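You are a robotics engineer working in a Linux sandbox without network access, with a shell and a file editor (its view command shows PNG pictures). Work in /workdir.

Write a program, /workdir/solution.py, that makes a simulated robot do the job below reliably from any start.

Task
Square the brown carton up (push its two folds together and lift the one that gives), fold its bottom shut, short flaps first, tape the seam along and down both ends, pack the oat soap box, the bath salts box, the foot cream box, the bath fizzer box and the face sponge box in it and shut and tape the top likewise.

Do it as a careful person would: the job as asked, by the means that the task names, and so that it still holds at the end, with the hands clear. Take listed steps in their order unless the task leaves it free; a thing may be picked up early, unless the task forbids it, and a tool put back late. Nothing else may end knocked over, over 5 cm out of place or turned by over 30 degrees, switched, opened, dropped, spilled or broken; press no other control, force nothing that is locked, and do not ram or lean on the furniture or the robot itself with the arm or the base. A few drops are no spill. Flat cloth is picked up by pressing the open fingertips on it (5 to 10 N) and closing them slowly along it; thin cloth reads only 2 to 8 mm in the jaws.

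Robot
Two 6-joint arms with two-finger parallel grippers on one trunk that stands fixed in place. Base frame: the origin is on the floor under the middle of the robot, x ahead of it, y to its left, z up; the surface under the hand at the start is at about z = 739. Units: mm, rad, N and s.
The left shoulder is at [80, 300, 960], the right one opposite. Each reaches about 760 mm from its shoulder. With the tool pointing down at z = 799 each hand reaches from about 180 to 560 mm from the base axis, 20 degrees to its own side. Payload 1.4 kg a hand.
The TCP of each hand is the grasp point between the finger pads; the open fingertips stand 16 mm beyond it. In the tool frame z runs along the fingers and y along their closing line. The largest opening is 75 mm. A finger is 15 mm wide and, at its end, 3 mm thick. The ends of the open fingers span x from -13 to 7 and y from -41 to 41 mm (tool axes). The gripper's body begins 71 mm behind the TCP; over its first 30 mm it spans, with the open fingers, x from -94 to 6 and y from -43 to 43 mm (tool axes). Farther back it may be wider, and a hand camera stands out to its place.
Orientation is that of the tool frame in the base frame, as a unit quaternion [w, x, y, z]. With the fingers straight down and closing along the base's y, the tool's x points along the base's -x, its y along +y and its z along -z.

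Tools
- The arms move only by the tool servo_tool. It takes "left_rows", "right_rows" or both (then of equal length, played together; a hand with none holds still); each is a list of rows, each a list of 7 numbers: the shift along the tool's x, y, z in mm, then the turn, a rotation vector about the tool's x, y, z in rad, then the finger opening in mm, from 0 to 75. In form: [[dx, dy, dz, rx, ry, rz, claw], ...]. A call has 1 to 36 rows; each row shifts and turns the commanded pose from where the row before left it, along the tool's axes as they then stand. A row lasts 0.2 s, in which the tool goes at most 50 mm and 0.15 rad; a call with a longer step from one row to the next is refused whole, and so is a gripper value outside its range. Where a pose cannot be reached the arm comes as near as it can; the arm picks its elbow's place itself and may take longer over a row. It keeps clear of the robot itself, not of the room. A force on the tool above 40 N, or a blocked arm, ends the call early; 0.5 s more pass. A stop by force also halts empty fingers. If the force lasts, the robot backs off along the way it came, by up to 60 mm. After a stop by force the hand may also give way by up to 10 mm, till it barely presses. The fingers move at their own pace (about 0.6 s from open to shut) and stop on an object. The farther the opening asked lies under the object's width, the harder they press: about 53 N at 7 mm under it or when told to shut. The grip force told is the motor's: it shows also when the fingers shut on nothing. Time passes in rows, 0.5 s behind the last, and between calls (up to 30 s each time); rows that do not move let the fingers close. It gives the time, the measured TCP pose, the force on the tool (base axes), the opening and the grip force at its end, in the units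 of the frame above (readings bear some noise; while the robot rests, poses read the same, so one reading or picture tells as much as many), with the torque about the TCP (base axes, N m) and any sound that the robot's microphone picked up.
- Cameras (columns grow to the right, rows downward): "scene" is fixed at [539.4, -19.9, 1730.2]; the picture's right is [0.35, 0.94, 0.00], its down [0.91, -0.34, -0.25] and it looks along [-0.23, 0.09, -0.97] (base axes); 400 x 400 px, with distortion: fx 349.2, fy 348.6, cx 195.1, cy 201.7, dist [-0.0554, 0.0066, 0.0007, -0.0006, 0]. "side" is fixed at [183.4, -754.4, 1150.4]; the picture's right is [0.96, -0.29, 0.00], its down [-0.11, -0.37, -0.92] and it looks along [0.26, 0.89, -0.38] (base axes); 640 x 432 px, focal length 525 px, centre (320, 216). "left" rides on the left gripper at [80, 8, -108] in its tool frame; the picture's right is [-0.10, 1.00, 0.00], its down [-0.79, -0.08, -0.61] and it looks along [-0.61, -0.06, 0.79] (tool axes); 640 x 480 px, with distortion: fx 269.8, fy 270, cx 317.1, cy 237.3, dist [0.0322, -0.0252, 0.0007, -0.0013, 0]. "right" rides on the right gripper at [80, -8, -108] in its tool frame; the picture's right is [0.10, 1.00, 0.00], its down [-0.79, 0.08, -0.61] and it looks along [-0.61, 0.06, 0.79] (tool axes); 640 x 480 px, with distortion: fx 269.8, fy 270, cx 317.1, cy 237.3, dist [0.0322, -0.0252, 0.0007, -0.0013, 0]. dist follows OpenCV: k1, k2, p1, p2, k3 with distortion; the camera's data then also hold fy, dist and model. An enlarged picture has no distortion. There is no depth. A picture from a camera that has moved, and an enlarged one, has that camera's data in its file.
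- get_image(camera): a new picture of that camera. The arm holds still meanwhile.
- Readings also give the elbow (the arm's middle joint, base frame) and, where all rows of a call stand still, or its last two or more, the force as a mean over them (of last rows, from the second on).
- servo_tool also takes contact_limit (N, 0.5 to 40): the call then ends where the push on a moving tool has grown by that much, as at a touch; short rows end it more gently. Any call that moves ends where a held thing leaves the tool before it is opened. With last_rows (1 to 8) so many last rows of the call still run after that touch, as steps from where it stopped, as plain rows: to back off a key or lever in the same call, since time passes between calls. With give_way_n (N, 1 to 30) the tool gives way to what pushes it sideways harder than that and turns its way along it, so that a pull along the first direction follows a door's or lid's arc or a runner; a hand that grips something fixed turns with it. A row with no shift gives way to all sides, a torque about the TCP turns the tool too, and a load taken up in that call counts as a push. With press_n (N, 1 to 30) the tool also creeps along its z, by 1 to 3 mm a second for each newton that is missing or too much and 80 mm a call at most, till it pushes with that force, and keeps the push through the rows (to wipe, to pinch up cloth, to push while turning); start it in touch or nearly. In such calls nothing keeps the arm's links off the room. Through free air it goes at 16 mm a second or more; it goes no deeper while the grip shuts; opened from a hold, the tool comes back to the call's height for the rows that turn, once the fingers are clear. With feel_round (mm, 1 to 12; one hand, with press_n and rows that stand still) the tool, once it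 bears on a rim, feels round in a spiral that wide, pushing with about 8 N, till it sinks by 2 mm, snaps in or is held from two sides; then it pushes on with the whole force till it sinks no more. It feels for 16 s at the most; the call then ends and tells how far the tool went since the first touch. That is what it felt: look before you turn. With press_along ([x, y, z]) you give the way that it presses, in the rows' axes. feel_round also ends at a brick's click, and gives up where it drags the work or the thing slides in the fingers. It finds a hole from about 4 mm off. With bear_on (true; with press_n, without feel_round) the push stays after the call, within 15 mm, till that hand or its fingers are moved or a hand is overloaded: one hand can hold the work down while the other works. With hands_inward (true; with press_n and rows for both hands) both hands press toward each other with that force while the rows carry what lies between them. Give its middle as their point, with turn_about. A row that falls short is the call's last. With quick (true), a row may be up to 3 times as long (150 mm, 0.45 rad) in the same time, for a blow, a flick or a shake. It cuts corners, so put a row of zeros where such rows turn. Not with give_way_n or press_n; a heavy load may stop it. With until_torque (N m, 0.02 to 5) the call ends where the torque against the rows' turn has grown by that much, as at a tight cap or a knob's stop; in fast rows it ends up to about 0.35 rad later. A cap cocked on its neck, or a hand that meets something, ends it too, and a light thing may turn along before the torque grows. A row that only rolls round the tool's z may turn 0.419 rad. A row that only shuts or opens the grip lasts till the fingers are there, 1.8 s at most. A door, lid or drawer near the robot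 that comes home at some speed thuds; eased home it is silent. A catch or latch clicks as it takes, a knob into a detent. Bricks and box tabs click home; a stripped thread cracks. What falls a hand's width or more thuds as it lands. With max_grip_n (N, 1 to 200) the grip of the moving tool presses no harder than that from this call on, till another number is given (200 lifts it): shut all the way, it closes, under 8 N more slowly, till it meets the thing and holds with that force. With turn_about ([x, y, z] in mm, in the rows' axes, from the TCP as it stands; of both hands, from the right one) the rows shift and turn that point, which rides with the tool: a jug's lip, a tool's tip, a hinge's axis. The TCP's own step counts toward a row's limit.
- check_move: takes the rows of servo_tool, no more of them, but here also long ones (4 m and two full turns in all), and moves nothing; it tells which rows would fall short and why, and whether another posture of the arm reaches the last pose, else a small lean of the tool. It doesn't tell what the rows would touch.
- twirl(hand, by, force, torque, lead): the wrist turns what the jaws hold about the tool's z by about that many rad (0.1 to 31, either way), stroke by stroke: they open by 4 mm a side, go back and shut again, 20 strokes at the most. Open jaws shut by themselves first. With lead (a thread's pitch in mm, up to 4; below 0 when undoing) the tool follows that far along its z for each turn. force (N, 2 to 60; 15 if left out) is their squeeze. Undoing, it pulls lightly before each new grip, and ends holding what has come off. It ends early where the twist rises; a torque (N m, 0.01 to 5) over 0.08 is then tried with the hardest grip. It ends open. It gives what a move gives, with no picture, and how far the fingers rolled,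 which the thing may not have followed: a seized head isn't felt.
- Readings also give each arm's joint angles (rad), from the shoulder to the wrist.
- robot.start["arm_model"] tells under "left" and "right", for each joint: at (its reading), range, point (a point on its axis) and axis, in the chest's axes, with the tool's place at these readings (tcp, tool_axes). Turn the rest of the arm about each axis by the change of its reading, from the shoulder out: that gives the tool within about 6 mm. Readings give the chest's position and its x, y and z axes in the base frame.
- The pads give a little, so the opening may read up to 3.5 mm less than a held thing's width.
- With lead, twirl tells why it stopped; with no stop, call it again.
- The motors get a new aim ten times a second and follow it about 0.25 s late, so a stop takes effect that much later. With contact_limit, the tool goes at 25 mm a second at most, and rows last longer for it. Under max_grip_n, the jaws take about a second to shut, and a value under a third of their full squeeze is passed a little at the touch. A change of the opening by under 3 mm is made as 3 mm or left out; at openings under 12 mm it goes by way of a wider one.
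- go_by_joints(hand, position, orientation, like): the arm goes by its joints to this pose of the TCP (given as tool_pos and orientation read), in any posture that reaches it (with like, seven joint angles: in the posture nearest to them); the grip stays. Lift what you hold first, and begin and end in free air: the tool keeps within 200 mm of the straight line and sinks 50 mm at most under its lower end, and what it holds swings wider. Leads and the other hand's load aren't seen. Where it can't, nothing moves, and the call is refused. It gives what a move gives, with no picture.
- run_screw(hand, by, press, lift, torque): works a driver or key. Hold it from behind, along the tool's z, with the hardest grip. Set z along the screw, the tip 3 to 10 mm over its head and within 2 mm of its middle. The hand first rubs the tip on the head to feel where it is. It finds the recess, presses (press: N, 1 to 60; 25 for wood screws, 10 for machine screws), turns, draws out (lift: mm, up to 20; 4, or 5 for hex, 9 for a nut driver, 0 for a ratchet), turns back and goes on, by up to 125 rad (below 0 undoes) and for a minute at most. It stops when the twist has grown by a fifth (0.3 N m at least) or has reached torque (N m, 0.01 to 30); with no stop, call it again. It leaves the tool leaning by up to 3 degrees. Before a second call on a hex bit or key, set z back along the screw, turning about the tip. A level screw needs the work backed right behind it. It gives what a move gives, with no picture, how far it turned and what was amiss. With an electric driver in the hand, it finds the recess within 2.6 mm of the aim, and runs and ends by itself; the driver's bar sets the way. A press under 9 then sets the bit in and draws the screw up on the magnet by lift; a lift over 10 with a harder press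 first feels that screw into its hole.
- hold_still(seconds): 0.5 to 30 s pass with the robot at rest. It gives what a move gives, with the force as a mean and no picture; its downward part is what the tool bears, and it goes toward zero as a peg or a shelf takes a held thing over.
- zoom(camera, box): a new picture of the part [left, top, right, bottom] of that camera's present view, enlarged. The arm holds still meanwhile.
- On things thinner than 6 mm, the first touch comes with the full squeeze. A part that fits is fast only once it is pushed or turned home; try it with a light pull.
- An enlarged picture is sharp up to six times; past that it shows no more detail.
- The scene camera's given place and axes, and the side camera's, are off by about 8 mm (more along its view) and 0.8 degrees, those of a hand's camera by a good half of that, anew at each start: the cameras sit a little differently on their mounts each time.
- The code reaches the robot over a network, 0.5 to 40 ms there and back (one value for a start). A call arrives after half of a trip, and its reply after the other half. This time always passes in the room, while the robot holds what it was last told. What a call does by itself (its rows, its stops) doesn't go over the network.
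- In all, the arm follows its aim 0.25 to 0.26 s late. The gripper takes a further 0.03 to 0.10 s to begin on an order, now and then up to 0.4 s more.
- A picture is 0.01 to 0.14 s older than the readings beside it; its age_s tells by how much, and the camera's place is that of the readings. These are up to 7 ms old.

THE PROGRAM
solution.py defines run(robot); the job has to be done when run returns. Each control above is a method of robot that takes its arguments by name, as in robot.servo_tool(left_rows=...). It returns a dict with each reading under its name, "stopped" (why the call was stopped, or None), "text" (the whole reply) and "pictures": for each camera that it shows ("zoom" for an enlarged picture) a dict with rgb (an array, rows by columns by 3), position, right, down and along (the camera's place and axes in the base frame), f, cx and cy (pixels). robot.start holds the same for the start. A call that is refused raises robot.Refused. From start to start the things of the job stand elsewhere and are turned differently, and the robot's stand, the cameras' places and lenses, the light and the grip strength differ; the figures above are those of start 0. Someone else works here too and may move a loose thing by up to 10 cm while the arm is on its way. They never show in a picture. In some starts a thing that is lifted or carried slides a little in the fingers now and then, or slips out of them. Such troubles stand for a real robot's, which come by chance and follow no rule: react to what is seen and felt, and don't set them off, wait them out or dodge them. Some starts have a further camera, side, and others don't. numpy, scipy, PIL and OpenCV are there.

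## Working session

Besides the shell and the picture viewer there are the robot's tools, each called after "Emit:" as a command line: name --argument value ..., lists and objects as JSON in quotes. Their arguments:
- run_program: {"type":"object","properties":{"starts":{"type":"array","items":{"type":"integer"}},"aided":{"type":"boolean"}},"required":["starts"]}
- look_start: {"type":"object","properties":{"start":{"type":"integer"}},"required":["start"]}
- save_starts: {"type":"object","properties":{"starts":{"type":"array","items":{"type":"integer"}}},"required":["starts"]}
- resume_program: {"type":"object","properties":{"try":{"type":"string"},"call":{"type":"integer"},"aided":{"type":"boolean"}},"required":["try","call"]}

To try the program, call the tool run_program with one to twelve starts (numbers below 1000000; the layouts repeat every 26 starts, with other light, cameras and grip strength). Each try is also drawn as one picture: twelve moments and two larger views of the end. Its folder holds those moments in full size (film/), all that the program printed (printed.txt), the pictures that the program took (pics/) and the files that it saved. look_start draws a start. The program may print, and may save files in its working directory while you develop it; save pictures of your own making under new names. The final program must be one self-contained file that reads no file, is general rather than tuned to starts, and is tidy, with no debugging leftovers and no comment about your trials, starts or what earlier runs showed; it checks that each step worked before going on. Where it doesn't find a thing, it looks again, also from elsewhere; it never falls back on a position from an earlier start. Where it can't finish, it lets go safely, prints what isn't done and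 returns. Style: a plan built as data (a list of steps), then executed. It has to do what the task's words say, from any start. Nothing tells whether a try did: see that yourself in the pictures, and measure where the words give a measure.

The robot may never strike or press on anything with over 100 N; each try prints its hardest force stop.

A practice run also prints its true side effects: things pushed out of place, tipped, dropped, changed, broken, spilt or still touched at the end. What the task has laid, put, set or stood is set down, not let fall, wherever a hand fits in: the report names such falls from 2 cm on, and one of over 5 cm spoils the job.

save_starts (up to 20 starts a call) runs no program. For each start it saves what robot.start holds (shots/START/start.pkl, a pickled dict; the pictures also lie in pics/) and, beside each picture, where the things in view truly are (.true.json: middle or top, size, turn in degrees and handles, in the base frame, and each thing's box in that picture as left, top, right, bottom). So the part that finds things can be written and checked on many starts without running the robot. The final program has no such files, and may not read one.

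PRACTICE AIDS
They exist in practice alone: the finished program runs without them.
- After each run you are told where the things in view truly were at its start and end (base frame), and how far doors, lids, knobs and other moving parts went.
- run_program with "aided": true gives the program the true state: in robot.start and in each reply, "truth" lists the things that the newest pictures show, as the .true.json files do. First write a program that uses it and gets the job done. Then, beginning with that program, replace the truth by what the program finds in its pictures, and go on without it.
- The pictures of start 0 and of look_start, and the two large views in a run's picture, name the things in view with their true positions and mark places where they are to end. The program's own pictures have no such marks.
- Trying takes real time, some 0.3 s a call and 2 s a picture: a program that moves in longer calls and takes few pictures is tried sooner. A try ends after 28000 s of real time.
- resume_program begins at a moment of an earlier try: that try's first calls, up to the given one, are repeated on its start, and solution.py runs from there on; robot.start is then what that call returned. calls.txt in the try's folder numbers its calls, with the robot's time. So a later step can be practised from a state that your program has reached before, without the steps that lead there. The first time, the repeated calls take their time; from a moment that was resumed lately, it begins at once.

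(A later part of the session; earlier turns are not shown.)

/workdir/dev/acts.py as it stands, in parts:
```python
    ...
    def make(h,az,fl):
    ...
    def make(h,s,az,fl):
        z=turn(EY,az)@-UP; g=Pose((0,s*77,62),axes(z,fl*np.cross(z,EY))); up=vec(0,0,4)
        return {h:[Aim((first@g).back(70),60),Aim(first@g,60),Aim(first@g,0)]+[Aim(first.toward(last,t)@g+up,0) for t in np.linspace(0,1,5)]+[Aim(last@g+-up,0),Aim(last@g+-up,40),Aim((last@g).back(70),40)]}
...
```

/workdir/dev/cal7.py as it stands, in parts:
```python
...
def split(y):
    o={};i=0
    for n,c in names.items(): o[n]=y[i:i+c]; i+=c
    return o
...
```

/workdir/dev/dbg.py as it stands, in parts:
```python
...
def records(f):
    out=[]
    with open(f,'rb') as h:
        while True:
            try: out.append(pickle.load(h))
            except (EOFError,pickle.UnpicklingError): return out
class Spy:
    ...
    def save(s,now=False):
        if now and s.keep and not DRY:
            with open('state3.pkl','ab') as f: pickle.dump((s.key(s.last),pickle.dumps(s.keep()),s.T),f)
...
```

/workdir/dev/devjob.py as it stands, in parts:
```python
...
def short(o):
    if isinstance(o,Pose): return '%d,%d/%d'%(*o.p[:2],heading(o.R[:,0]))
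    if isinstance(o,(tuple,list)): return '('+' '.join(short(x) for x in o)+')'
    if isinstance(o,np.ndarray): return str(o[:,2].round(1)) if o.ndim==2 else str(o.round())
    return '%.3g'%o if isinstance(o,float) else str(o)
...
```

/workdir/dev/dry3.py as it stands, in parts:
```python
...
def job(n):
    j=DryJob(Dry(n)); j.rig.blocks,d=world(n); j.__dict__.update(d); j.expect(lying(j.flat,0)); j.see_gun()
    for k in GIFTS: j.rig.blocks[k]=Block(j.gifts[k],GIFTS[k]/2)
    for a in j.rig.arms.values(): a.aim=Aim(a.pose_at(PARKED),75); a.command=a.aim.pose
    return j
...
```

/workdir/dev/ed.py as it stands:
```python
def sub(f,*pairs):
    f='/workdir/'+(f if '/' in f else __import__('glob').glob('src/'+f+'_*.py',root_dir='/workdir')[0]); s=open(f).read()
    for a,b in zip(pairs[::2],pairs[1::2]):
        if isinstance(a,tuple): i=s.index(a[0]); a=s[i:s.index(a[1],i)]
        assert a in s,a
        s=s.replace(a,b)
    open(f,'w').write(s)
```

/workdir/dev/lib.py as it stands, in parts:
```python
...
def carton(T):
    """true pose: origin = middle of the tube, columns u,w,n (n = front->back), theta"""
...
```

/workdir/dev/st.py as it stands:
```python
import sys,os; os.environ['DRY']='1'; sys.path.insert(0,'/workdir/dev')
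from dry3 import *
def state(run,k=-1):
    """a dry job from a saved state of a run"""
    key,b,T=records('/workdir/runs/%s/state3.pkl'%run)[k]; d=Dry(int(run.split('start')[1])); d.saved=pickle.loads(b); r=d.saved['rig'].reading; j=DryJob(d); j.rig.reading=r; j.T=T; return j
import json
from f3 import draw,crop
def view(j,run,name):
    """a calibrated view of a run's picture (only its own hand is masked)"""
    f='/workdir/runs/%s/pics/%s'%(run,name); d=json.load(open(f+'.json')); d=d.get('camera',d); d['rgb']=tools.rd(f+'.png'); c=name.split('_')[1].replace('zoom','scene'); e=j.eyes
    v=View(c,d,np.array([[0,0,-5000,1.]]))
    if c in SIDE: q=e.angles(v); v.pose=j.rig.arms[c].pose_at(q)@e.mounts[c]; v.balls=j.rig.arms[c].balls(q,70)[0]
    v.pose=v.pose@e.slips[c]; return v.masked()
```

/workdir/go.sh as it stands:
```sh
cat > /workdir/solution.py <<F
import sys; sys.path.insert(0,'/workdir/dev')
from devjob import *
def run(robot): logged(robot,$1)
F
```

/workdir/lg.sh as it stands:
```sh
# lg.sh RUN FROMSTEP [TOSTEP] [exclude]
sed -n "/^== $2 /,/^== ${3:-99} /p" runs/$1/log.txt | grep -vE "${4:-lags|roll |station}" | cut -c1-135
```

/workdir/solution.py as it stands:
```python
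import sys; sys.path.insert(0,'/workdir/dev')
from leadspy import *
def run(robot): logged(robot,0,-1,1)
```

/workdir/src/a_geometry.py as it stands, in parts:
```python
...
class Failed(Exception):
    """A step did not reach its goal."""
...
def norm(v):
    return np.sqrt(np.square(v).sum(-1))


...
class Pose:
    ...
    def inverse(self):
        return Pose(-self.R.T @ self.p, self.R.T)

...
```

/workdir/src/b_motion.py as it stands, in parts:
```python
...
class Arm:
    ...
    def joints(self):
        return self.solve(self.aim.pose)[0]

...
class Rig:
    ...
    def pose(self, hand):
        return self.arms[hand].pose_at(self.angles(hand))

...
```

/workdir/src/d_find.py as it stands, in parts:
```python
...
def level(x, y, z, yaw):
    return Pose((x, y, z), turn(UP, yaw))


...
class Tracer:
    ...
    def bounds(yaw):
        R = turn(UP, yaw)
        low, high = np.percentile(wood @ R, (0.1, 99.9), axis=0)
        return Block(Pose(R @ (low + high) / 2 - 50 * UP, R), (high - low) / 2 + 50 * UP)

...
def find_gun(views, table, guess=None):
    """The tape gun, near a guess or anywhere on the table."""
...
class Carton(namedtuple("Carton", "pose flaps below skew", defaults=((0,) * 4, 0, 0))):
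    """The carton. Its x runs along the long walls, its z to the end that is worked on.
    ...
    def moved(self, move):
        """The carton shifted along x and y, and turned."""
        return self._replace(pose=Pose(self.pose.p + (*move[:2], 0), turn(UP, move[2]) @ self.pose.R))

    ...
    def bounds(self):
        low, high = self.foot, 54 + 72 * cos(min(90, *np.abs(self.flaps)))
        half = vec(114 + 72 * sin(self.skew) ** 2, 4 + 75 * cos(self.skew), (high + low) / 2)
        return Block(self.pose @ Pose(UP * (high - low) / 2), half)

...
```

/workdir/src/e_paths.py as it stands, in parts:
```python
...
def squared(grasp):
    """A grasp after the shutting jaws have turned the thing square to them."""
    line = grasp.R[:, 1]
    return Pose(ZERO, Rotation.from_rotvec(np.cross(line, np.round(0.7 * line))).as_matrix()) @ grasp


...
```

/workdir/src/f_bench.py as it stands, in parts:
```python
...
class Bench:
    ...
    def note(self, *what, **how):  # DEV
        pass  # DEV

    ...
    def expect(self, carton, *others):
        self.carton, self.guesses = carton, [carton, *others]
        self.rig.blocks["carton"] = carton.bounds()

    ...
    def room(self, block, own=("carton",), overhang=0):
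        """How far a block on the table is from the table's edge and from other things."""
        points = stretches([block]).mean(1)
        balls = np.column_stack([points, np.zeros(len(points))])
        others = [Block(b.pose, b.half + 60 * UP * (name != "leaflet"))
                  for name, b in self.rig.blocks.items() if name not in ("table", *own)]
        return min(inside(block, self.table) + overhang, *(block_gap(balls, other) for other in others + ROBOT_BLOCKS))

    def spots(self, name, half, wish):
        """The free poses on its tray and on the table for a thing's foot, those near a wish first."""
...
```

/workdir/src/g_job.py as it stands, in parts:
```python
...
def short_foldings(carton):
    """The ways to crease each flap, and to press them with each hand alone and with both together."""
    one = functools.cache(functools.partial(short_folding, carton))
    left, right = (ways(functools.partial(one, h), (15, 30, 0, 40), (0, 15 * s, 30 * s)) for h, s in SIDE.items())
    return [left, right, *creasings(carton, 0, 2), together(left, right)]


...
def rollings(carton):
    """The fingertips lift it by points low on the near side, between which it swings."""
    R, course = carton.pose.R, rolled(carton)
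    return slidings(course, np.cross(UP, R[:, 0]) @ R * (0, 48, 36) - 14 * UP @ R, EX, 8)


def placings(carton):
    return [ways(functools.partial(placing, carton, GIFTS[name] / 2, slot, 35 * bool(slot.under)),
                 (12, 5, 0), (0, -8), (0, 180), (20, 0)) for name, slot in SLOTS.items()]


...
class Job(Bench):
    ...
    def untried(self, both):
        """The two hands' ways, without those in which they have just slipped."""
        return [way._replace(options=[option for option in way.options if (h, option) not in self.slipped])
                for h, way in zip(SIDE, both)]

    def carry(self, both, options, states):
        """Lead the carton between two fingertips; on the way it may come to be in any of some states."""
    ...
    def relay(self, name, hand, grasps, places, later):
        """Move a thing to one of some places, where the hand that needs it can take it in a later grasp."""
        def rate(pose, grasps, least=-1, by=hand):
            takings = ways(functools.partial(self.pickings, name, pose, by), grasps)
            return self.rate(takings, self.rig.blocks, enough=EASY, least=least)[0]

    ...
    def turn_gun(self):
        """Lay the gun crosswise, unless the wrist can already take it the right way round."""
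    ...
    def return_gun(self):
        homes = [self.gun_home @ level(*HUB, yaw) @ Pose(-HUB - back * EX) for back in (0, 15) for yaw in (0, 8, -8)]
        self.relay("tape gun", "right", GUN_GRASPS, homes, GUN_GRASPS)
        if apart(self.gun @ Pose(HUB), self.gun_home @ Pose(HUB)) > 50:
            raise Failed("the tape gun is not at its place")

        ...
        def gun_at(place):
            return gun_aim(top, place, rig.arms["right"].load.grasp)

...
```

```bash
cd /workdir && cat > /tmp/t3.py <<'E'
import sys; sys.path.insert(0,'/workdir/dev')
from st import *
for r in sys.argv[1:]:
    o=[]
    for k,(what,views,T,c,h,B,P) in enumerate(records('/workdir/runs/%s/views.pkl'%r)):
        if what=='tape gun':
            g=B['handle'].pose@Pose(-HANDLE) if 'handle' in B else None
            f=g and find_gun(views,B['table'],g); s='%d'%(100*find_gun.support) if g else ''
            if not f: f=find_gun(views,B['table']); s+='>%d'%(100*find_gun.support)
            t=T.get('red tape gun'); e='%d,%d'%(norm((f@(-233,33,0)-t['handles'][0])[:2]),(f@(-233,33,0)-t['handles'][0])[2]) if f and t and t.get('handles') else ''
            o.append('%d:v%d:%s/%s'%(k,len(views),s,e))
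    print(r[4:],*o)
E
python3 /tmp/t3.py 091_start17 091_start23 091_start19 091_start2 091_start27 091_start34 089_start17 089_start23; cat /tmp/dry1.txt
```

```text
start17 1:v7:>79/ 24:v1:78/15,1 25:v1:79/16,1 28:v1:77/25,-4 29:v1:70/11,-4 30:v1:70/11,-4 39:v1:68/20,-11 82:v1:68/18,-11 91:v1:67/19,-10 93:v1:50>25/104,-11 96:v3:18>61/ 99:v3:60/ 102:v3:61/
start23 1:v7:>78/ 30:v1:79/5,0 31:v1:77/6,0 34:v1:78/17,-6 35:v1:73/3,-6 36:v1:74/3,-6 40:v3:72/ 46:v1:75/5,-7 47:v1:74/5,-7 57:v1:75/3,-7 118:v1:73/3,-7 127:v1:75/7,-7 129:v1:65/30,-7 130:v1:65/36,-7 131:v1:64/35,-7 134:v1:69/12,0
start19 1:v7:>77/ 21:v1:79/14,0 22:v1:79/13,0 25:v1:68/16,-6 26:v1:69/5,-6 27:v1:70/5,-6 36:v1:71/6,-6 109:v3:57/ 111:v1:74/10,-6 112:v1:74/10,-6 121:v1:75/10,-12 123:v1:75/21,-12 124:v1:74/22,-12 127:v1:81/7,0
start2 1:v7:>77/ 25:v1:76/3,0 26:v1:77/3,0 29:v1:70/8,2 30:v1:69/1,2 31:v1:70/1,2 38:v1:72/2,2 99:v1:71/2,2 106:v1:66/2,-15 108:v1:48>39/9,-16 109:v1:36>40/13,-16 112:v1:74/4,0
start27 1:v7:>77/2,0 20:v1:76/0,0 21:v1:76/0,0 24:v1:73/1,2 25:v1:69/3,2 32:v1:77/2,-4 106:v1:75/1,-4 113:v1:74/2,-4 115:v1:67/4,-4 118:v1:72/2,0
start34 1:v7:>80/1,0 22:v1:77/1,0 23:v1:77/1,0 26:v1:70/2,1 27:v1:74/2,1 34:v1:67/2,1 79:v1:74/2,1 86:v1:69/2,1 88:v1:72/1,1 91:v1:71/2,0
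start17 1:v7:>78/ 24:v1:80/14,1 25:v1:80/14,1 28:v1:77/11,1 29:v1:74/10,1 30:v1:75/10,1 37:v1:74/10,1 80:v1:71/8,1 87:v1:70/10,0 91:v3:74/ 92:v1:73/10,0 93:v1:72/10,0 100:v1:40>20/ 101:v3:41>49/ 105:v3:46>47/ 106:v1:58/16,-17 107:v1:59/15,-17 112:v1:0>0/ 113:v3:2>21/ 114:v3:3>21/ 115:v3:2>14/
start23 1:v7:>78/ 25:v1:80/6,0 26:v1:80/6,0 29:v1:31>19/ 30:v3:35>14/ 31:v3:28>13/ 32:v3:25>19/ 35:v3:35>14/ 36:v3:26>14/ 37:v3:32>18/ 40:v3:33>17/ 41:v3:28>14/ 42:v3:29>18/ 45:v3:35>16/ 46:v3:28>17/ 47:v3:33>19/
```

```bash
cd /workdir && cat > /tmp/t4.py <<'E'
import sys; sys.path.insert(0,'/workdir/dev')
from st import *
from PIL import Image
ims=[]
for r,ks in (('091_start2',(99,106)),('091_start17',(91,93))):
    R=records('/workdir/runs/%s/views.pkl'%r)
    for k in ks:
        what,views,T,c,h,B,P=R[k]; ims.append(views[0].rgb); t=T['red tape gun']; tr=T.get('tape tray'); print(r,k,{a:t[a] for a in t if a not in('name','box')},tr and (tr['centre'],tr['yaw']))
Image.fromarray(np.vstack([np.hstack(ims[:2]),np.hstack(ims[2:])])).save('v/a.png')
E
python3 /tmp/t4.py
```

```text
091_start2 99 {'centre': [538.0, -480.0, 771.0], 'size': [307.0, 125.0, 58.0], 'yaw': -91.0, 'tilt': 2, 'foot_top_z': [735.0, 806.0], 'handles': [[522.0, -386.0, 767.0]]} ([505.0, -504.0, 739.0], -107.0)
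091_start2 106 {'centre': [541.0, -473.0, 777.0], 'size': [307.0, 125.0, 58.0], 'yaw': -92.0, 'tilt': 11, 'foot_top_z': [728.0, 825.0], 'handles': [[527.0, -379.0, 785.0]]} ([505.0, -504.0, 739.0], -107.0)
091_start17 91 {'centre': [628.0, -186.0, 775.0], 'size': [307.0, 125.0, 58.0], 'yaw': 66.0, 'tilt': 6, 'foot_top_z': [732.0, 818.0], 'handles': [[605.0, -278.0, 782.0]]} ([742.0, -132.0, 740.0], -66.0)
091_start17 93 {'centre': [628.0, -186.0, 775.0], 'size': [307.0, 125.0, 58.0], 'yaw': 66.0, 'tilt': 6, 'foot_top_z': [732.0, 818.0], 'handles': [[605.0, -278.0, 782.0]]} ([742.0, -132.0, 740.0], -66.0)
```

View /workdir/v/a.png

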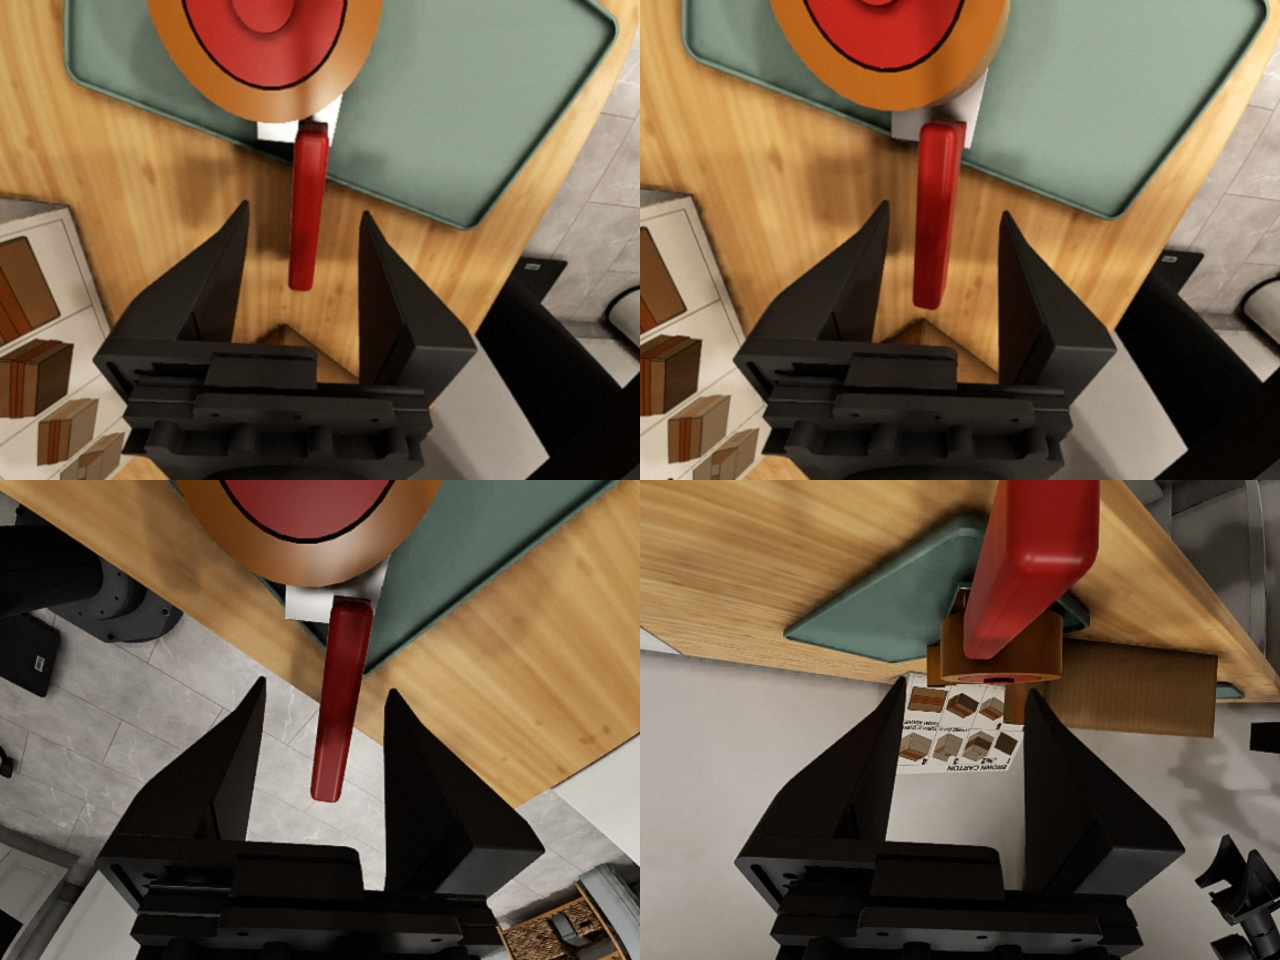

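```bash
cd /workdir && cat /tmp/dry1.txt; echo; sh lg.sh 091_start23 1 3 'lags'; sh lg.sh 091_start19 17 18 'lags|roll' | head -12; sh lg.sh 091_start35 6 7 'lags' | grep -vE "gun|grip"
```

```text
== 1 push the carton's folds (94 s, #41)
  station 0.16 (515 176 113 40) 
  slide 0.25 (515,176/113 [140.  -3.  35.] ((0 10 0) (75 40 0))) 
   saw carton 522,176 az113 sk90.0 f0,0,0,0 q64 | err 3,0,-2 a-1.5 sk88.0 f0,0,0,0
  station 0.20 (522 176 114 0) 
  squaring 0.20 ((-20 30 0.2) (-20 42 0.6)) 
  shut  ([ 6. -1.  3.] [ 5. 11. -2.] 358 7.2) 
#61 shut L e[  4 -10   1] F[-8 15  0] w0 R e[-4  9  3] F[  8 -15   4] w7 c[531 160 737] az115 w0 th2.0 
   saw carton 523,184 az114 sk51.9 f-1,1,0,-1 q60,39,34,38,36,28 | err 3,2,-1 a-0.8 sk52.4 f0,0,0,0
== 2 square the carton up (157 s, #73)
  squaring 0.13 ((-20 36 0.2) (-20 42 0.6)) 
#77 square L e[-1 -7  3] F[-1  2  3] w0 R e[20 -7 17] F[ 2 -3  3] w56 c[510 233 816] az120 w-1 th81.3 
  >> stopped in row 6 (right hand): the force on the tool passed its limit at 40 N (the readings are from after the stop); the commande
square the carton up: stopped in row 6 (right hand): the force on the tool passed its limit at 40 N (the readings are from after the st
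  tips [ 143.2 -214.5  155.9] [-44.2 -31.  -15. ] [630, 350, 123]
#83 L e[0 0 0] F[0 0 0] w0 R e[0 0 0] F[-1  0  0] w55 c[480 265 792] az118 w0 th130.1 ft1
   saw carton 497,227 az110 sk19.1 f0,0,-1,-2 q47,54,33,32,41,30 | err 2,7,-4 a-0.8 sk15.6 f0,0,0,0
  squaring 0.19 ((-20 30 0.2) (-20 42 0.6)) 
#100 square L e[ 0 -9  3] F[-1  2  3] w0 R e[-10   3   3] F[ 0 -3  3] w54 c[485 250 809] az112 w0 th98.1 
#106 over L e[0 0 1] F[1 1 0] w0 R e[  0 -12  -5] F[-2 -8 12] w55 c[464 329 787] az113 w0 th135.0 fb1 lb1
   saw carton 488,284 az113 sk-1.4 f2,1,1,0 q57,32,29,29,24,28 | err 4,1,-3 a0.1 sk-2.4 f1,1,-1,0
== 3 stand it with its (271 s, #115)
== 17 tape the top seam (1726 s, #884)
  station 0.16 (541 28.7 149 57) 
  slide 0.14 (548,38/132 [117.  35.  10.] ((0 10 45) (0 55 55))) 
   saw carton 554,41 az129 sk-0.1 f88,47,91,48 q63 | err 0,-2,3 a-0.6 sk0.7 f87,46,88,47
  station 0.15 (539 20.8 150 65) 
  slide 0.14 (546,30/135 [117.  35.  10.] ((0 10 45) (0 55 55))) 
   saw carton 555,36 az130 sk0.2 f87,47,90,48 q64 | err -1,0,3 a-1.0 sk0.7 f87,46,88,47
  station 0.11 (525 6.13 146 74.4) 
  slide 0.18 (539,21/134 [117.  35.  10.] ((0 10 45) (0 55 55))) 
   saw carton 551,26 az128 sk0.2 f87,47,91,48 q65 | err -1,0,3 a-0.7 sk0.7 f87,46,88,47
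  station 0.16 (536 25.8 148 55) 
  slide 0.17 (543,25/134 [117.  35.  10.] ((0 10 45) (0 55 55))) 
== 6 tape the bottom seam (569 s, #232)
  station 0.16 (471 -136 143 40) 
  slide 0.28 (470,-135/142 [  0. -82. -22.] ((0 55 45) (0 10 45))) 
   saw carton 475,-141 az146 sk-0.4 f89,47,88,47 q66 | err -2,-1,-1 a-0.9 sk0.2 f87,46,87,47
  station 0.21 (475 -141 146 0) 
  steadying the carton 0.22 ([-0.5  0.5 -0.7] 90) 
  relay 0.25 (0.664 382,-658/-109 [ 0.  0. -1.]) 
  load  (0 0 0 0) 
  load  (0 0 0 0) 
  load  (-0.9 1.2 0 1.3) 
  holding the flaps 0.21 (45) 
#278 held L e[-9  6 -4] F[-1  1 18] w49 R e[-12  -5   4] F[ 0  0 -5] w22 c[ 477 -141  868] az146 w-89 th89.8 kb90 fb90 lb90 rb90
  load  (-0 0.6 0 0.1) 
  roll  (-122,1,-49R -122,-2,-38 -122,-2,-23R -122,-1,-10R -132,-1,-5 -136,-1,-2) 
  load  (-0.1 0.2 0 -0.1) 
  roll  (-124,16,-16R -123,11,-21R -122,6,-16R -119,5,-9 -112,5,-4 -105,3,2 3,-23,14RS 1,-5,22) 
  load  (0.8 0.3 0 -0.3) 
  roll  (-16,1,12R -11,0,12 14,0,11RR 35,0,11R 55,2,11R 69,0,11R 87,1,11R 104,1,11 103,-2,17 104,-3,26) 
  load  (-0.2 0.6 0 0) 
  roll  (122,7,-11R 123,4,-23R 123,2,-36 123,2,-48R 131,-3,-54 137,-1,-51) 
  >> heard: snap
  cut  (snap) 
#329 cut L e[ 0  4 -3] F[ 0  1 16] w0 R e[ 2  1 -9] F[ 0  0 -4] w22 c[ 481 -134  868] az149 w-89 th89.8 kb90 fb90 lb90 rb90
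  load  (-0.2 0.9 0 -0.1) 
   saw carton 478,-135 az150 sk-0.5 f90,90,90,90 q59,54 | err -3,0,-1 a0.4 sk0.2 f90,90,90,90
  tape  [72. -1.  1. 18. 85. 85. 86. 90. 91. 87. 89. nan nan 30. 28.] 
tape the bottom seam along and down both ends: the tape is missing in 2 places
  tips [ 188.8 -179.1  127.4] [180.1 169.7 147.6] [630, 539]
#345 L e[-1  1 -1] F[-1  0 -1] w75 R e[ 4  7 -3] F[0 1 0] w75 c[ 481 -134  868] az150 w-89 th89.8 kb90 fb90 lb90 rb90
   saw carton 479,-134 az150 sk-0.3 f90,90,90,90 q59 | err -2,0,-1 a0.7 sk0.2 f90,90,90,90
  station 0.16 (479 -134 151 0) 
  steadying the carton 0.16 ([-0.3  0.7 -0.7] 90) 
  load  (-1.9 1.4 0 2) 
  holding the flaps 0.20 (45) 
#375 held L e[-16   8  -4] F[-4  2 21] w50 R e[-11  -4   3] F[ 0  0 -4] w22 c[ 484 -136  868] az150 w-89 th89.8 kb90 fb90 lb90 rb90
  load  (0 1.3 0 0.1) 
  roll  (-126,0,-50R -126,-1,-36R -126,-1,-23 -126,-1,-8R -132,-1,-5 -136,-1,-4) 
  load  (-0.5 -0.2 0 -0.2) 
  roll  (-102,0,12R -93,0,12R -66,1,12R -48,1,12R -28,0,12R -9,0,12R 0,0,15 -2,2,23) 
  load  (0.5 -0 0 -0) 
  roll  (-16,0,11 -12,-1,11 16,0,11R 36,0,11R 51,2,10R 71,1,10R 87,0,10R 104,0,10R 102,-4,16 103,-3,26) 
  load  (-0.4 0.2 0 -0.1) 
  roll  (122,4,-13R 121,-1,-18 121,0,-34R 121,1,-47R 131,-1,-55 139,-1,-53) 
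  >> heard: snap
  cut  (snap) 
#426 cut L e[-3  4 -3] F[ 0  0 16] w0 R e[  1   3 -11] F[ 0 -2 -6] w22 c[ 481 -134  868] az148 w-89 th89.8 kb90 fb90 lb90 rb90
  load  (0.4 0.9 0 0.2) 
   saw carton 479,-135 az149 sk-0.1 f90,90,90,90 q58,57 | err -2,0,-1 a1.6 sk0.2 f90,90,90,90
  tape  [74. 68. 79. 81. 84. 88. 90. 88. 89. 88. 88. nan nan 40. 33.] 
== 7 turn the carton over (884 s, #443)
```

```bash
cd /workdir && cat > /tmp/t4.py <<'E'
import sys; sys.path.insert(0,'/workdir/dev')
from st import *
from PIL import Image
R=records('/workdir/runs/091_start35/views.pkl'); ims=[]
for k,(what,views,T,c,h,B,P) in enumerate(R):
    if what=='load':
        g=c.top.inverse()@P['right']@TAPING_GRASP.inverse(); print(k,g.p.round(),(c.top.inverse()@(P['left']@TIP)).round(), joints('right',P['right'])[0].round(2).tolist())
        if -140<g.p[0]<-115 and abs(g.p[1])<40 and len(ims)<2: ims.append(views[0].rgb)
Image.fromarray(np.hstack(ims)).save('v/a.png')
E
python3 /tmp/t4.py; cat /tmp/dry1.txt
```

```text
24 [  66.  439. -162.] [ 424. -225.  107.] [-0.68, 0.84, 1.48, 0.85, 1.62, -0.35]
25 [-165.   89. -120.] [ 424. -225.  107.] [-0.48, 0.82, 1.24, 1.11, 1.61, 1.42]
29 [-191.  503. -133.] [ 424. -225.  107.] [-0.3, 0.88, 1.44, 0.86, 1.75, -1.52]
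30 [-155.    5.  -77.] [66.  0.  0.] [-0.14, 0.55, 1.46, -0.07, 0.5, -0.39]
31 [-134.   -1.    2.] [66.  0.  0.] [-0.11, 0.46, 1.3, 0.15, 0.52, -0.37]
32 [ 1. -9. 21.] [  90. -103.   52.] [0.09, 0.02, 1.8, -0.0, 0.71, -0.25]
33 [150.  -3.  13.] [ 97. -60.   2.] [1.36, -0.42, 2.54, -0.42, 2.04, -0.9]
34 [-188.  509.  -76.] [ 424. -226.  106.] [-0.31, 0.76, 1.39, 1.03, 1.73, -1.54]
42 [-139.  532. -134.] [ 406. -249.  106.] [-0.31, 0.83, 1.54, 0.81, 1.75, -1.53]
43 [-156.    2.  -70.] [73.  1. -0.] [-0.11, 0.62, 1.34, -0.03, 0.45, -0.4]
44 [-134.   -5.    2.] [72.  1.  0.] [-0.08, 0.54, 1.18, 0.19, 0.47, -0.38]
45 [-2. -5. 21.] [  90. -103.   50.] [0.07, 0.07, 1.74, 0.03, 0.61, -0.29]
46 [150.  -6.  13.] [ 95. -59.   2.] [1.32, -0.53, 2.6, -0.39, 1.93, -0.91]
47 [-131.  538.  -77.] [ 405. -250.  105.] [-0.33, 0.7, 1.49, 0.99, 1.73, -1.54]
```

View /workdir/v/a.png

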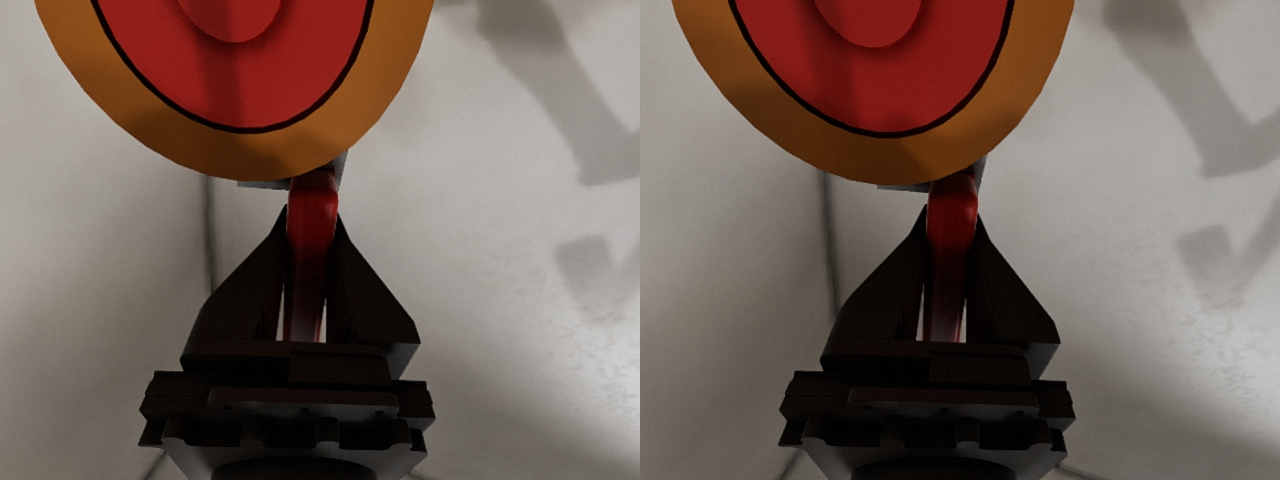

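```bash
cd /workdir && for s in 2 21 27 30 34 39 17 19 23; do echo "-- $s"; sh lg.sh 091_start$s 11 13 'lags|station|load|grip|box  0|tips|^#|saw carton|==|relay|cream box [0-9]' | sed -E 's/ +/ /g; s/az[-0-9]+ \| //' | grep -vE "^ saw (oat|bath)" | cut -c1-100; done; cat /tmp/dry1.txt; ps aux | grep dry3 | head -3; tail -3 /tmp/dA.txt
```

```text
-- 2
 the gap in the carton 0.13 (180 20) 
 in: soap [ 0 25 -29] 0 salts [ 2 -36 -26] 0
make room between them: the gap between the boxes is too narrow
 the gap in the carton 0.12 (180 20) 
 in: soap [ 0 25 -29] 0 salts [ 2 -46 -26] 1
make room between them: the gap between the boxes is too narrow
 the gap in the carton 0.09 (180 20) 
 in: soap [ 1 49 -29] 0 salts [ 3 -50 -26] 0
 low [-1. 1. -2.] 
 in: soap [ 1 49 -29] 0 salts [ 3 -50 -26] 0 cream [ 1 5 -29] 0
-- 21
 the gap in the carton 0.14 (180 20) 
 in: soap [ 5 25 -31] 0 salts [ 6 -42 -26] 0
make room between them: the gap between the boxes is too narrow
 the gap in the carton 0.14 (180 20) 
 in: soap [ 7 49 -31] 0 salts [ 6 -50 -26] 0
 low [-2. -0. -5.] 
 in: soap [ 7 49 -31] 0 salts [ 6 -50 -26] 0 cream [ 3 3 -29] 0
-- 27
 the gap in the carton 0.18 (180 20) 
 in: soap [ -2 -25 -30] 0 salts [ -2 41 -27] 0
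make room between them: the gap between the boxes is too narrow
 the gap in the carton 0.17 (180 20) 
 in: soap [ -4 -49 -30] 0 salts [ -3 50 -27] 0
 low [ 1. 1. -0.] 
 in: soap [ -4 -49 -30] 0 salts [ -3 50 -27] 0 cream [ -2 -3 -30] 0
-- 30
 the gap in the carton 0.13 (180 20) 
 in: soap [ 3 49 -29] 0 salts [ 2 -50 -26] 0
 low [-1. 0. -1.] 
 in: soap [ 4 49 -29] 0 salts [ 2 -50 -26] 0 cream [ 2 -2 -30] 0
-- 34
 the gap in the carton 0.15 (180 20) 
 in: soap [ 2 49 -29] 0 salts [ -1 -51 -26] 0
 low [ 1. 2. -0.] 
 in: soap [ 2 49 -29] 0 salts [ 0 -50 -26] 0 cream [ -2 0 -29] 0
-- 39
 the gap in the carton 0.17 (180 20) 
 in: soap [ 4 49 -30] 0 salts [ 3 -50 -27] 0
 low [-1. 0. 0.] 
 in: soap [ 4 49 -30] 0 salts [ 3 -50 -27] 0 cream [ 0 1 -29] 0
-- 17
 the gap in the carton 0.19 (180 20) 
 in: soap [ 5 50 -30] 0 salts [ 1 -50 -26] 0
 low [-0. 1. -1.] 
 in: soap [ 5 49 -30] 0 salts [ 1 -50 -26] 0 cream [ 1 -1 -29] 0
-- 19
 the gap in the carton 0.16 (180 20) 
 in: soap [ 2 50 -29] 0 salts [ 0 -49 -26] 0
 low [-1. 1. -1.] 
 in: soap [ 2 50 -29] 0 salts [ 0 -49 -26] 0 cream [ -1 1 -29] 0
-- 23
 the gap in the carton 0.15 (180 20) 
 in: soap [ -3 -49 -30] 0 salts [ -2 50 -27] 0
 low [-0. -1. -0.] 
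 in: soap [ -3 -49 -30] 0 salts [ -2 50 -27] 0 cream [ -1 0 -30] 0
agent    18556  0.0  0.0   4320  2644 ?        S    13:10   0:00 grep dry3
  turning the carton over 0.35 (45 31 -33) cpu111
  turning the carton over 0.26 (65 25 230) cpu111
  lags  (0,0/0,0 0,0/0,0 0,0/0,0 0,0/0,0 0,0/0,0 0,0/0,0 0,0/0,0 0,0/0,0 0,0/0,0 0,0/0,0) cpu112
```

```bash
cd /workdir && cp -r src old/src092 && python3 - <<'E'
import sys; sys.path.insert(0,'dev')
from ed import sub
sub('d','found, least = None, 0.25','found, least = None, 0.38','0.25 if amount > 0.4 else 1','0.33 if amount > 0.4 else 1')
sub('f','vec(130, 130, 0))','vec(60, 60, 0))',
'''            raise Failed("the arms have no room for " + purpose)
        return option, paths
''','''            raise Failed("the arms have no room for " + purpose)
        self.chosen = [option]
        return option, paths
''','self.guesses, self.packed = [], {}','self.guesses, self.chosen, self.packed = [], [], {}')
sub('b','    berth = 10\n','    berth, doubted = 10, ()\n',
'''"""The easiest of the paths that make(*option) gives: (ease, option, paths)."""''',
'''"""The easiest of the paths that make(*option) gives: (ease, option, paths).

        An option that has just failed counts as barely possible.
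        """''',
'''            if score > best[0]:
                best = (score, option, paths)
''','''            if self.doubted and score > best[0] and str(option) in self.doubted:
                score = min(score, 0.06)
            if score > best[0]:
                best = (score, option, paths)
''')
sub('g',('    def untried(','    def carry('),'',
'fold_height, aside, slipped = 9, 0, ()','fold_height, aside = 9, 0',
'''        self.slipped += tuple(zip(SIDE, options))
''','''        self.chosen = options
''','''        self.slipped = ()
        self.note("lags"''','''        self.note("lags"''',
'self.untried(leadings(rough, point, out, force))','leadings(rough, point, out, force)',
'''            self.slipped = ()
            raise''','''            raise''',
'self.untried(rollings(first))','rollings(first)',
'gun_at((-134, 24, 5))','gun_at((-134, 42, 5))',
'''        for tries in range(6):
            try:''','''        self.rig.doubted, self.chosen = (), []
        for tries in range(6):
            try:''',
'''                print("%s: %s" % (step.goal, trouble))
''','''                print("%s: %s" % (step.goal, trouble))
                self.rig.doubted += tuple(map(str, self.chosen))
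''',
('        eases = [rate(self.place(name)','            if best >= 0.2:'),'''        eases = np.minimum([rate(self.place(name), [grasp]) for grasp in grasps], 0.1)
        likely = [k for k in np.argsort(-eases, kind="stable")[:4 if name in GIFTS else 10] if eases[k] >= -0.15]
        best, choice = -0.2, None
        for place in places:
            then = rate(place, later, best, PACKER if name in GIFTS else "right")
            for k in likely if then > best else ():
                ease = min(then, rate(place, [squared(grasps[k])], best), EASY) + eases[k] - max(eases)
                if ease > best:
                    best, choice = ease, (grasps[k], place)
''',
('            guns = (hub @','            self.relay("tape gun", "right", GUN_GRASPS, filter'),
'''            heels = self.spots("tape gun", vec(30, 28, 29), self.gun @ HEEL)
            guns = (heel @ Pose(-HEEL) for heel in heels)
''')
sub('d','HUB, HANDLE = vec(-105, 60, 26), vec(-230, 33, 0)','HUB, HEEL, HANDLE = vec(-105, 60, 26), vec(-135, 50, 0), vec(-230, 33, 0)')
E
cat /tmp/dry1.txt
```

```text
(no output)
```

```bash
cd /workdir && sed -i 's/vec(-135, 50, 0)/vec(-148, 45, 0)/' src/d_find.py && sed -i 's/vec(30, 28, 29), self.gun @ HEEL/vec(30, 24, 29), self.gun @ HEEL/' src/g_job.py && cat > /tmp/t5.py <<'E'
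import sys; sys.path.insert(0,'/workdir/dev')
from st import *
import io,contextlib
for n in range(26):
    j=job(n); j.expect(Carton(level(490,-30,j.height+126,150),(90,45,90,45))); 
    if n in (17,10,19,23): j.expect(j.carton.moved((20,90,0)))
    f=io.StringIO(); t=time.time()
    with contextlib.redirect_stdout(f):
        try: j.turn_gun(); g=j.gun; j.return_gun()
        except Failed as e: print('relay FAIL',e)
    tr=j.rig.blocks['tape tray'].pose.inverse()
    print(n,[' '.join(l.split()[1:3]) for l in f.getvalue().splitlines() if 'relay' in l or '!' in l],(tr@(g@HEEL))[:2].round(),short(tr@g),'%d s'%(time.time()-t))
E
python3 /tmp/t5.py; cat /tmp/dry1.txt
```

```text
0 ['0.25 (0.1', '0.25 (0.1'] [-0.  0.] 147,-45/0 0 s
1 ['0.25 (0.1', '0.25 (0.1'] [0. 0.] 148,-44/0 0 s
2 ['0.23 (0.1', '0.25 (0.1'] [0. 0.] 148,-45/0 0 s
3 ['0.25 (0.1', '0.25 (0.1'] [0. 0.] 148,-45/0 0 s
4 ['0.25 (0.1', '0.25 (0.1'] [0. 0.] 148,-45/0 0 s
5 ['0.25 (0.1', '0.25 (0.1'] [  0. -22.] 154,-13/19 0 s
6 ['0.25 (0.1', '0.25 (0.1'] [0. 0.] 148,-45/0 0 s
7 ['0.25 (0.1', '0.25 (0.1'] [0. 0.] 148,-45/0 0 s
8 ['0.25 (0.1', '0.25 (0.1'] [0. 0.] 148,-45/0 0 s
9 ['0.25 (0.1', '0.25 (0.1'] [0. 0.] 147,-45/0 0 s
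10 ['0.22 (0.1', '0.25 (0.1'] [  28. -110.] 181,-128/10 2 s
11 ['0.25 (0.1', '0.25 (0.1'] [0. 0.] -48,147/125 0 s
12 ['0.25 (0.1', '0.25 (0.1'] [0. 0.] 148,-45/0 0 s
13 ['0.24 (0.1', '0.25 (0.1'] [28. 44.] -109,114/170 1 s
14 ['0.20 (0.1', '0.25 (0.1'] [0. 0.] -95,121/145 0 s
15 ['0.21 (0.1', '0.25 (0.1'] [0. 0.] -95,121/145 0 s
16 ['0.25 (0.1', '0.25 (0.1'] [0. 0.] 147,-45/0 0 s
17 ['FAIL the'] [-122.  391.] -13,281/-28 6 s
18 ['0.25 (0.1', '0.25 (0.1'] [-0.  0.] -115,103/155 0 s
19 ['0.05 (0.1', '0.25 (0.1'] [-28. 110.] -179,141/-175 6 s
20 ['0.23 (0.1', '0.25 (0.1'] [0. 0.] -105,112/150 0 s
21 ['0.25 (0.1', '0.25 (0.1'] [0. 0.] -105,112/150 0 s
22 ['0.22 (0.1', '0.25 (0.1'] [28. -0.] -103,81/165 0 s
23 ['-0.14 (0.1', '0.25 (0.1'] [-156.  152.] -147,-2/-70 6 s
24 ['0.25 (0.1', '0.25 (0.1'] [0. 0.] -131,81/165 0 s
25 ['0.23 (0.1', '0.25 (0.1'] [0. 0.] -105,112/150 0 s
```

```bash
cd /workdir && python3 - <<'E'
import sys; sys.path.insert(0,'dev')
from ed import sub
sub('g',('            heels = self.spots','            self.relay("tape gun", "right", GUN_GRASPS, filter'),
'''            guns = (foot @ Pose(-part) for part in (HEEL, HUB * (1, 1, 0))
                    for foot in self.spots("tape gun", vec(27, 24, 29), self.gun @ part))
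''')
E
sed -i 's/for n in range(26)/for n in (10,17,19,23)/' /tmp/t5.py; python3 /tmp/t5.py; cat /tmp/dry1.txt; grep -E "^##|^== (7|8|18)" /tmp/dA.txt /tmp/dB.txt | tail
```

```text
10 ['0.22 (0.1', '0.25 (0.1'] [  28. -110.] 181,-128/10 2 s
17 ['-0.07 (0.1', '0.25 (0.1'] [-39. 133.] 21,-9/-50 14 s
19 ['0.06 (0.1', '0.25 (0.1'] [-34. 140.] 0,-10/-59 14 s
23 ['-0.05 (0.1', '0.25 (0.1'] [-65. 137.] -16,-10/-55 14 s
/tmp/dA.txt:== 7 turn the carton over (558 s, #287)
/tmp/dA.txt:== 8 bring it within reach (665 s, #351)
/tmp/dA.txt:== 18 put the tape gun (1182 s, #648)
/tmp/dA.txt:##### 19
/tmp/dB.txt:##### 15
/tmp/dB.txt:== 7 turn the carton over (541 s, #269)
/tmp/dB.txt:== 8 bring it within reach (641 s, #336)
/tmp/dB.txt:##### 16
/tmp/dB.txt:== 7 turn the carton over (487 s, #253)
/tmp/dB.txt:== 8 bring it within reach (600 s, #321)
```

```bash
cd /workdir && python3 dev/dry3.py 6 > /tmp/d6.txt 2>&1; grep -vE "lags|grip|roll|low " /tmp/d6.txt | cut -c1-100 | tail -62; cat /tmp/dry1.txt
```

```text
  station 0.21 (459 -132 147 0) cpu84
  steadying the carton 0.21 ([-0.3  0.7 -0.7] 90) cpu84
  relay 0.25 (0.1 110,-631/-130 [ 0.  0. -1.]) cpu84
  holding the flaps 0.30 (45) cpu84
  cut  () cpu85
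  tape  0 cpu86
== 7 turn the carton over (513 s, #268)
  station 0.09 (384 -122 67 236) cpu92
  slide 0.05 (421,-126/123 [ 0. 82. 10.] ((65 25 -50) (25 36 180))) cpu94
  station 0.11 (376 -127 67 157) cpu97
  slide 0.19 (398,-126/123 [117.   0.  10.] ((25 36 0) (45 36 180))) cpu97
  station 0.11 (384 -127 67 127) cpu99
  slide 0.18 (383,-126/67 [117.   0.  10.] ((25 36 0) (25 25 230))) cpu99
  station 0.23 (384 -127 67 0) cpu100
  turning the carton over 0.28 (65 31 -33) cpu100
  turning the carton over 0.37 (5 25 230) cpu100
  station -0.10 (377 -117 63 223) cpu129
  standing the carton up 0.45 (right -24 -1) cpu129
== 8 bring it within reach (643 s, #349)
  station 0.06 (377 -117 63 0) cpu141
== 9 pack the bath salts (644 s, #350)
  packing the bath salts box 0.07 (12 0 180 180 20) cpu142
== 10 pack the oat soap (671 s, #369)
  packing the oat soap box 0.06 (5 0 180 180 20) cpu142
== 11 make room between them (701 s, #388)
  the gap in the carton 0.06 (0 20) cpu143
== 12 pack the foot cream (714 s, #398)
  relay 0.25 (0.1 458,98/-114 [-0.   0.2 -1. ]) cpu144
  ! ('left', 632, 568, 563, 279, 226) margin 0.23 ['gift tray']
  packing the foot cream box 0.09 (12 -8 0 180 20) cpu144
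== 13 pack the face sponge (753 s, #430)
  relay 0.25 (0.1 469,124/-114 [ 0.   0.7 -0.7]) cpu145
  packing the face sponge box 0.09 (12 -8 0 180 20) cpu146
== 14 pack the bath fizzer (798 s, #463)
  relay 0.25 (0.1 469,124/-114 [ 0.   0.7 -0.7]) cpu147
  packing the bath fizzer box 0.08 (5 -8 0 180 20) cpu148
== 15 fold the short top (843 s, #496)
  station 0.16 (407 -137 71 52.1) cpu150
  slide 0.30 (407,-136/71 [117.   0.  10.] ((25 36 0) (5 31 213))) cpu151
  station 0.25 (407 -137 71 0) cpu152
  creasing a flap 0.44 (right 36 1 0) cpu152
  creasing a flap 0.29 (right -36 -1 0) cpu153
  station 0.25 (407 -137 71 0) cpu153
  the short flaps 0.35 ((15 15) (15 0)) cpu153
== 16 fold the long top (954 s, #548)
  station -0.01 (452 -207 123 187) cpu167
  slide 0.30 (429,-171/97 [117.   0.  10.] ((25 36 0) (25 31 213))) cpu168
  station 0.00 (490 -152 137 143) cpu178
  slide 0.22 (459,-161/125 [117.   0.  10.] ((25 36 0) (65 31 213))) cpu180
  station 0.11 (460 -162 125 0) cpu184
  creasing a flap 0.25 (left -60 -1 22) cpu184
  a long flap 0.50 (0 left ([-0.1  0.9 -0.5] 65.1 -1.1)) cpu184
  creasing a flap 0.11 (left 36 1 44) cpu185
  a long flap 0.39 (80 right ([ 0.5 -0.7 -0.5] 61.3 1.18)) cpu185
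== 17 tape the top seam (1110 s, #629)
  station 0.13 (460 -162 125 0) cpu187
  steadying the carton 0.13 ([-0.6  0.6 -0.5] 90) cpu187
  holding the flaps 0.47 (45) cpu187
  cut  () cpu188
  tape  0 cpu189
== 18 put the tape gun (1226 s, #701)
  relay 0.25 (0.1 318,-673/-38 [ 0.  0. -1.]) cpu189
```

```bash
cd /workdir && cat > /tmp/t6.py <<'E'
import sys; sys.path.insert(0,'/workdir/dev')
from st import *
for n in map(int,sys.argv[1:]):
    j=job(n); c0=Carton(level(380,-120,j.height+53,64),below=90); o=[]
    for m in MOVES:
        c=c0.moved(m); room=j.room(c.bounds(),overhang=45)
        if room<4: continue
        c=c.at(c.pose); e=1
        for w in placings(c):
            e=min(e,j.rate(w,['table'],enough=min(e,.25),least=0.05)[0])
            if e<=.05: break
        if e>.05: o.append((round(min(e,room/80),2),short(c.pose),int(room),round(e,2),round(min(j.rate(w,['table'],enough=.25,least=-.2)[0] for w in short_foldings(c)[:4]),2)))
    print(n,short(j.table.pose),{k:short(b.pose) for k,b in j.rig.blocks.items() if k in('leaflet','gift tray')},len(o)); print(*[' '.join(map(str,x)) for x in sorted(o)[::-1][:8]],sep=' | ')
E
python3 /tmp/t6.py 6; cat /tmp/dry1.txt
```

```text
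6 562,-320/-29 {'leaflet': '736,-318/-36', 'gift tray': '539,63/-114'} 8
0.16 350,-120/56 25 0.16 -0.2 | 0.15 350,-120/15 15 0.15 -0.2 | 0.11 350,-120/48 16 0.11 -0.2 | 0.11 320,-80/64 9 0.2 -0.2 | 0.09 350,-120/24 11 0.09 -0.2 | 0.06 380,-120/64 20 0.06 0.1 | 0.06 350,-120/7 17 0.06 -0.2 | 0.05 320,-160/7 6 0.05 -0.2
```

```bash
cd /workdir && sleep 420; cat /tmp/dry1.txt; grep -E "^##" /tmp/dA.txt /tmp/dB.txt; sh go.sh "0,None,5"
```

```text
slides 0 
##### 10 slides 7 
##### 17 [5] slide 0.01 (505,94/109 [117.   0. -22.] ((45 36 0) (45 36 180))); [6] relay -0.07 (0.299 743,-96/61 [ 0.8  0.  -0.6]); [6] ! ('right', 637, 520, 225, 123) margin -0.01 []; [6] ! ('right', 637, 520, 233) margin -0.00 []; [6] ! ('right', 637, 520, 234) margin -0.00 []; [6] ! ('right', 637, 520, 243) margin -0.02 []; [6] ! ('right', 637, 540, 253, 123) margin -0.01 []; [6] ! ('right', 637, 540, 256) margin -0.00 []; [6] ! ('right', 637, 540, 260) margin -0.00 []; [6] ! ('right', 637, 540, 262, 247) margin -0.00 []; [6] ! ('right', 637, 540, 262, 248) margin -0.00 []; [6] ! ('right', 637, 540, 263) margin -0.02 []; slides 8 
##### 19 slides 7 
##### 23 [6] relay -0.05 (0.365 736,-108/62 [ 0.7  0.  -0.7]); [6] ! ('right', 637, 520, 225, 123) margin 0.00 []; [6] ! ('right', 637, 520, 243) margin 0.00 []; [6] ! ('right', 637, 540, 253, 123) margin 0.00 []; [6] ! ('right', 637, 540, 263) margin 0.00 []; [16] slide 0.01 (530,93/106 [117.   0.  10.] ((45 36 0) (45 36 180))); slides 9 
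##### 15 [17] tape the top seam along and down both ends: the arm has no room for moving the tape gun; slides 7 
##### 16 slides 6 
##### 18 slides 6 
##### 22 /tmp/dA.txt:##### 10
/tmp/dA.txt:##### 17
/tmp/dA.txt:##### 19
/tmp/dA.txt:##### 23
/tmp/dB.txt:##### 15
/tmp/dB.txt:##### 16
/tmp/dB.txt:##### 18
/tmp/dB.txt:##### 22
```

```bash
cd /workdir && sed -n '/^##### 15/,/^##### 16/p' /tmp/dB.txt | sed -n '/^== 5/,/^== 7/p;/^== 16/,$p' | grep -vE "lags|grip|roll|low " | cut -c1-110; cat > /tmp/t7.py <<'E'
import sys; sys.path.insert(0,'/workdir/dev')
from st import *
j=job(15); print({k:short(b.pose) for k,b in j.rig.blocks.items() if k not in GIFTS})
E
python3 /tmp/t7.py
```

```text
== 5 fold the long bottom (222 s, #98)
  station 0.06 (466 -84.8 135 249) cpu124
  slide 0.28 (428,-69/92 [117.   0. -22.] ((45 36 0) (5 36 180))) cpu125
  station 0.09 (458 -89.8 133 116) cpu147
  slide 0.28 (458,-89/132 [117.   0. -22.] ((25 36 0) (65 25 230))) cpu147
  station 0.20 (458 -89.8 133 0) cpu149
  creasing a flap 0.25 (left -60 -1 -44) cpu149
  a long flap 0.46 (0 left ([-0.1  0.9 -0.5] 65.1 -1.1)) cpu150
  creasing a flap 0.22 (left 36 1 44) cpu151
  a long flap 0.22 (80 right ([ 0.5 -0.7 -0.5] 61.3 1.18)) cpu151
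== 6 tape the bottom seam (397 s, #182)
  station 0.20 (458 -89.8 133 0) cpu152
  steadying the carton 0.20 ([-0.6  0.6 -0.5] 90) cpu152
  relay 0.21 (0.664 447,-510/-101 [ 0.  0. -1.]) cpu152
  holding the flaps 0.52 (45) cpu153
  cut  () cpu154
  tape  0 cpu155
== 7 turn the carton over (541 s, #269)
== 16 fold the long top (869 s, #478)
  station -0.02 (476 -108 131 240) cpu212
  slide 0.27 (438,-77/94 [117.   0.  10.] ((25 36 0) (25 31 213))) cpu213
  station 0.00 (468 -128 127 122) cpu222
  slide 0.25 (468,-127/126 [117. -35.  10.] ((25 36 0) (65 25 230))) cpu223
  station 0.11 (468 -128 127 0) cpu225
  creasing a flap 0.25 (left -60 -1 22) cpu226
  a long flap 0.39 (0 left ([ 0.   0.7 -0.7] 58 -0.807)) cpu226
  creasing a flap 0.22 (left 36 1 44) cpu226
  a long flap 0.39 (80 right ([ 0.5 -0.7 -0.5] 61.3 1.18)) cpu227
== 17 tape the top seam (1042 s, #561)
  station 0.11 (468 -128 127 0) cpu229
  steadying the carton 0.11 ([-0.6  0.6 -0.5] 90) cpu229
tape the top seam along and down both ends: the arm has no room for moving the tape gun
##### 16
{'table': '607,-76/7', 'leaflet': '714,4/0', 'wall': '509,721/7', 'tape gun': '547,-411/10', 'handle': '398,-458/10', 'tape tray': '484,-426/98', 'gift tray': '396,274/26', 'carton': '446,-89/98'}
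```

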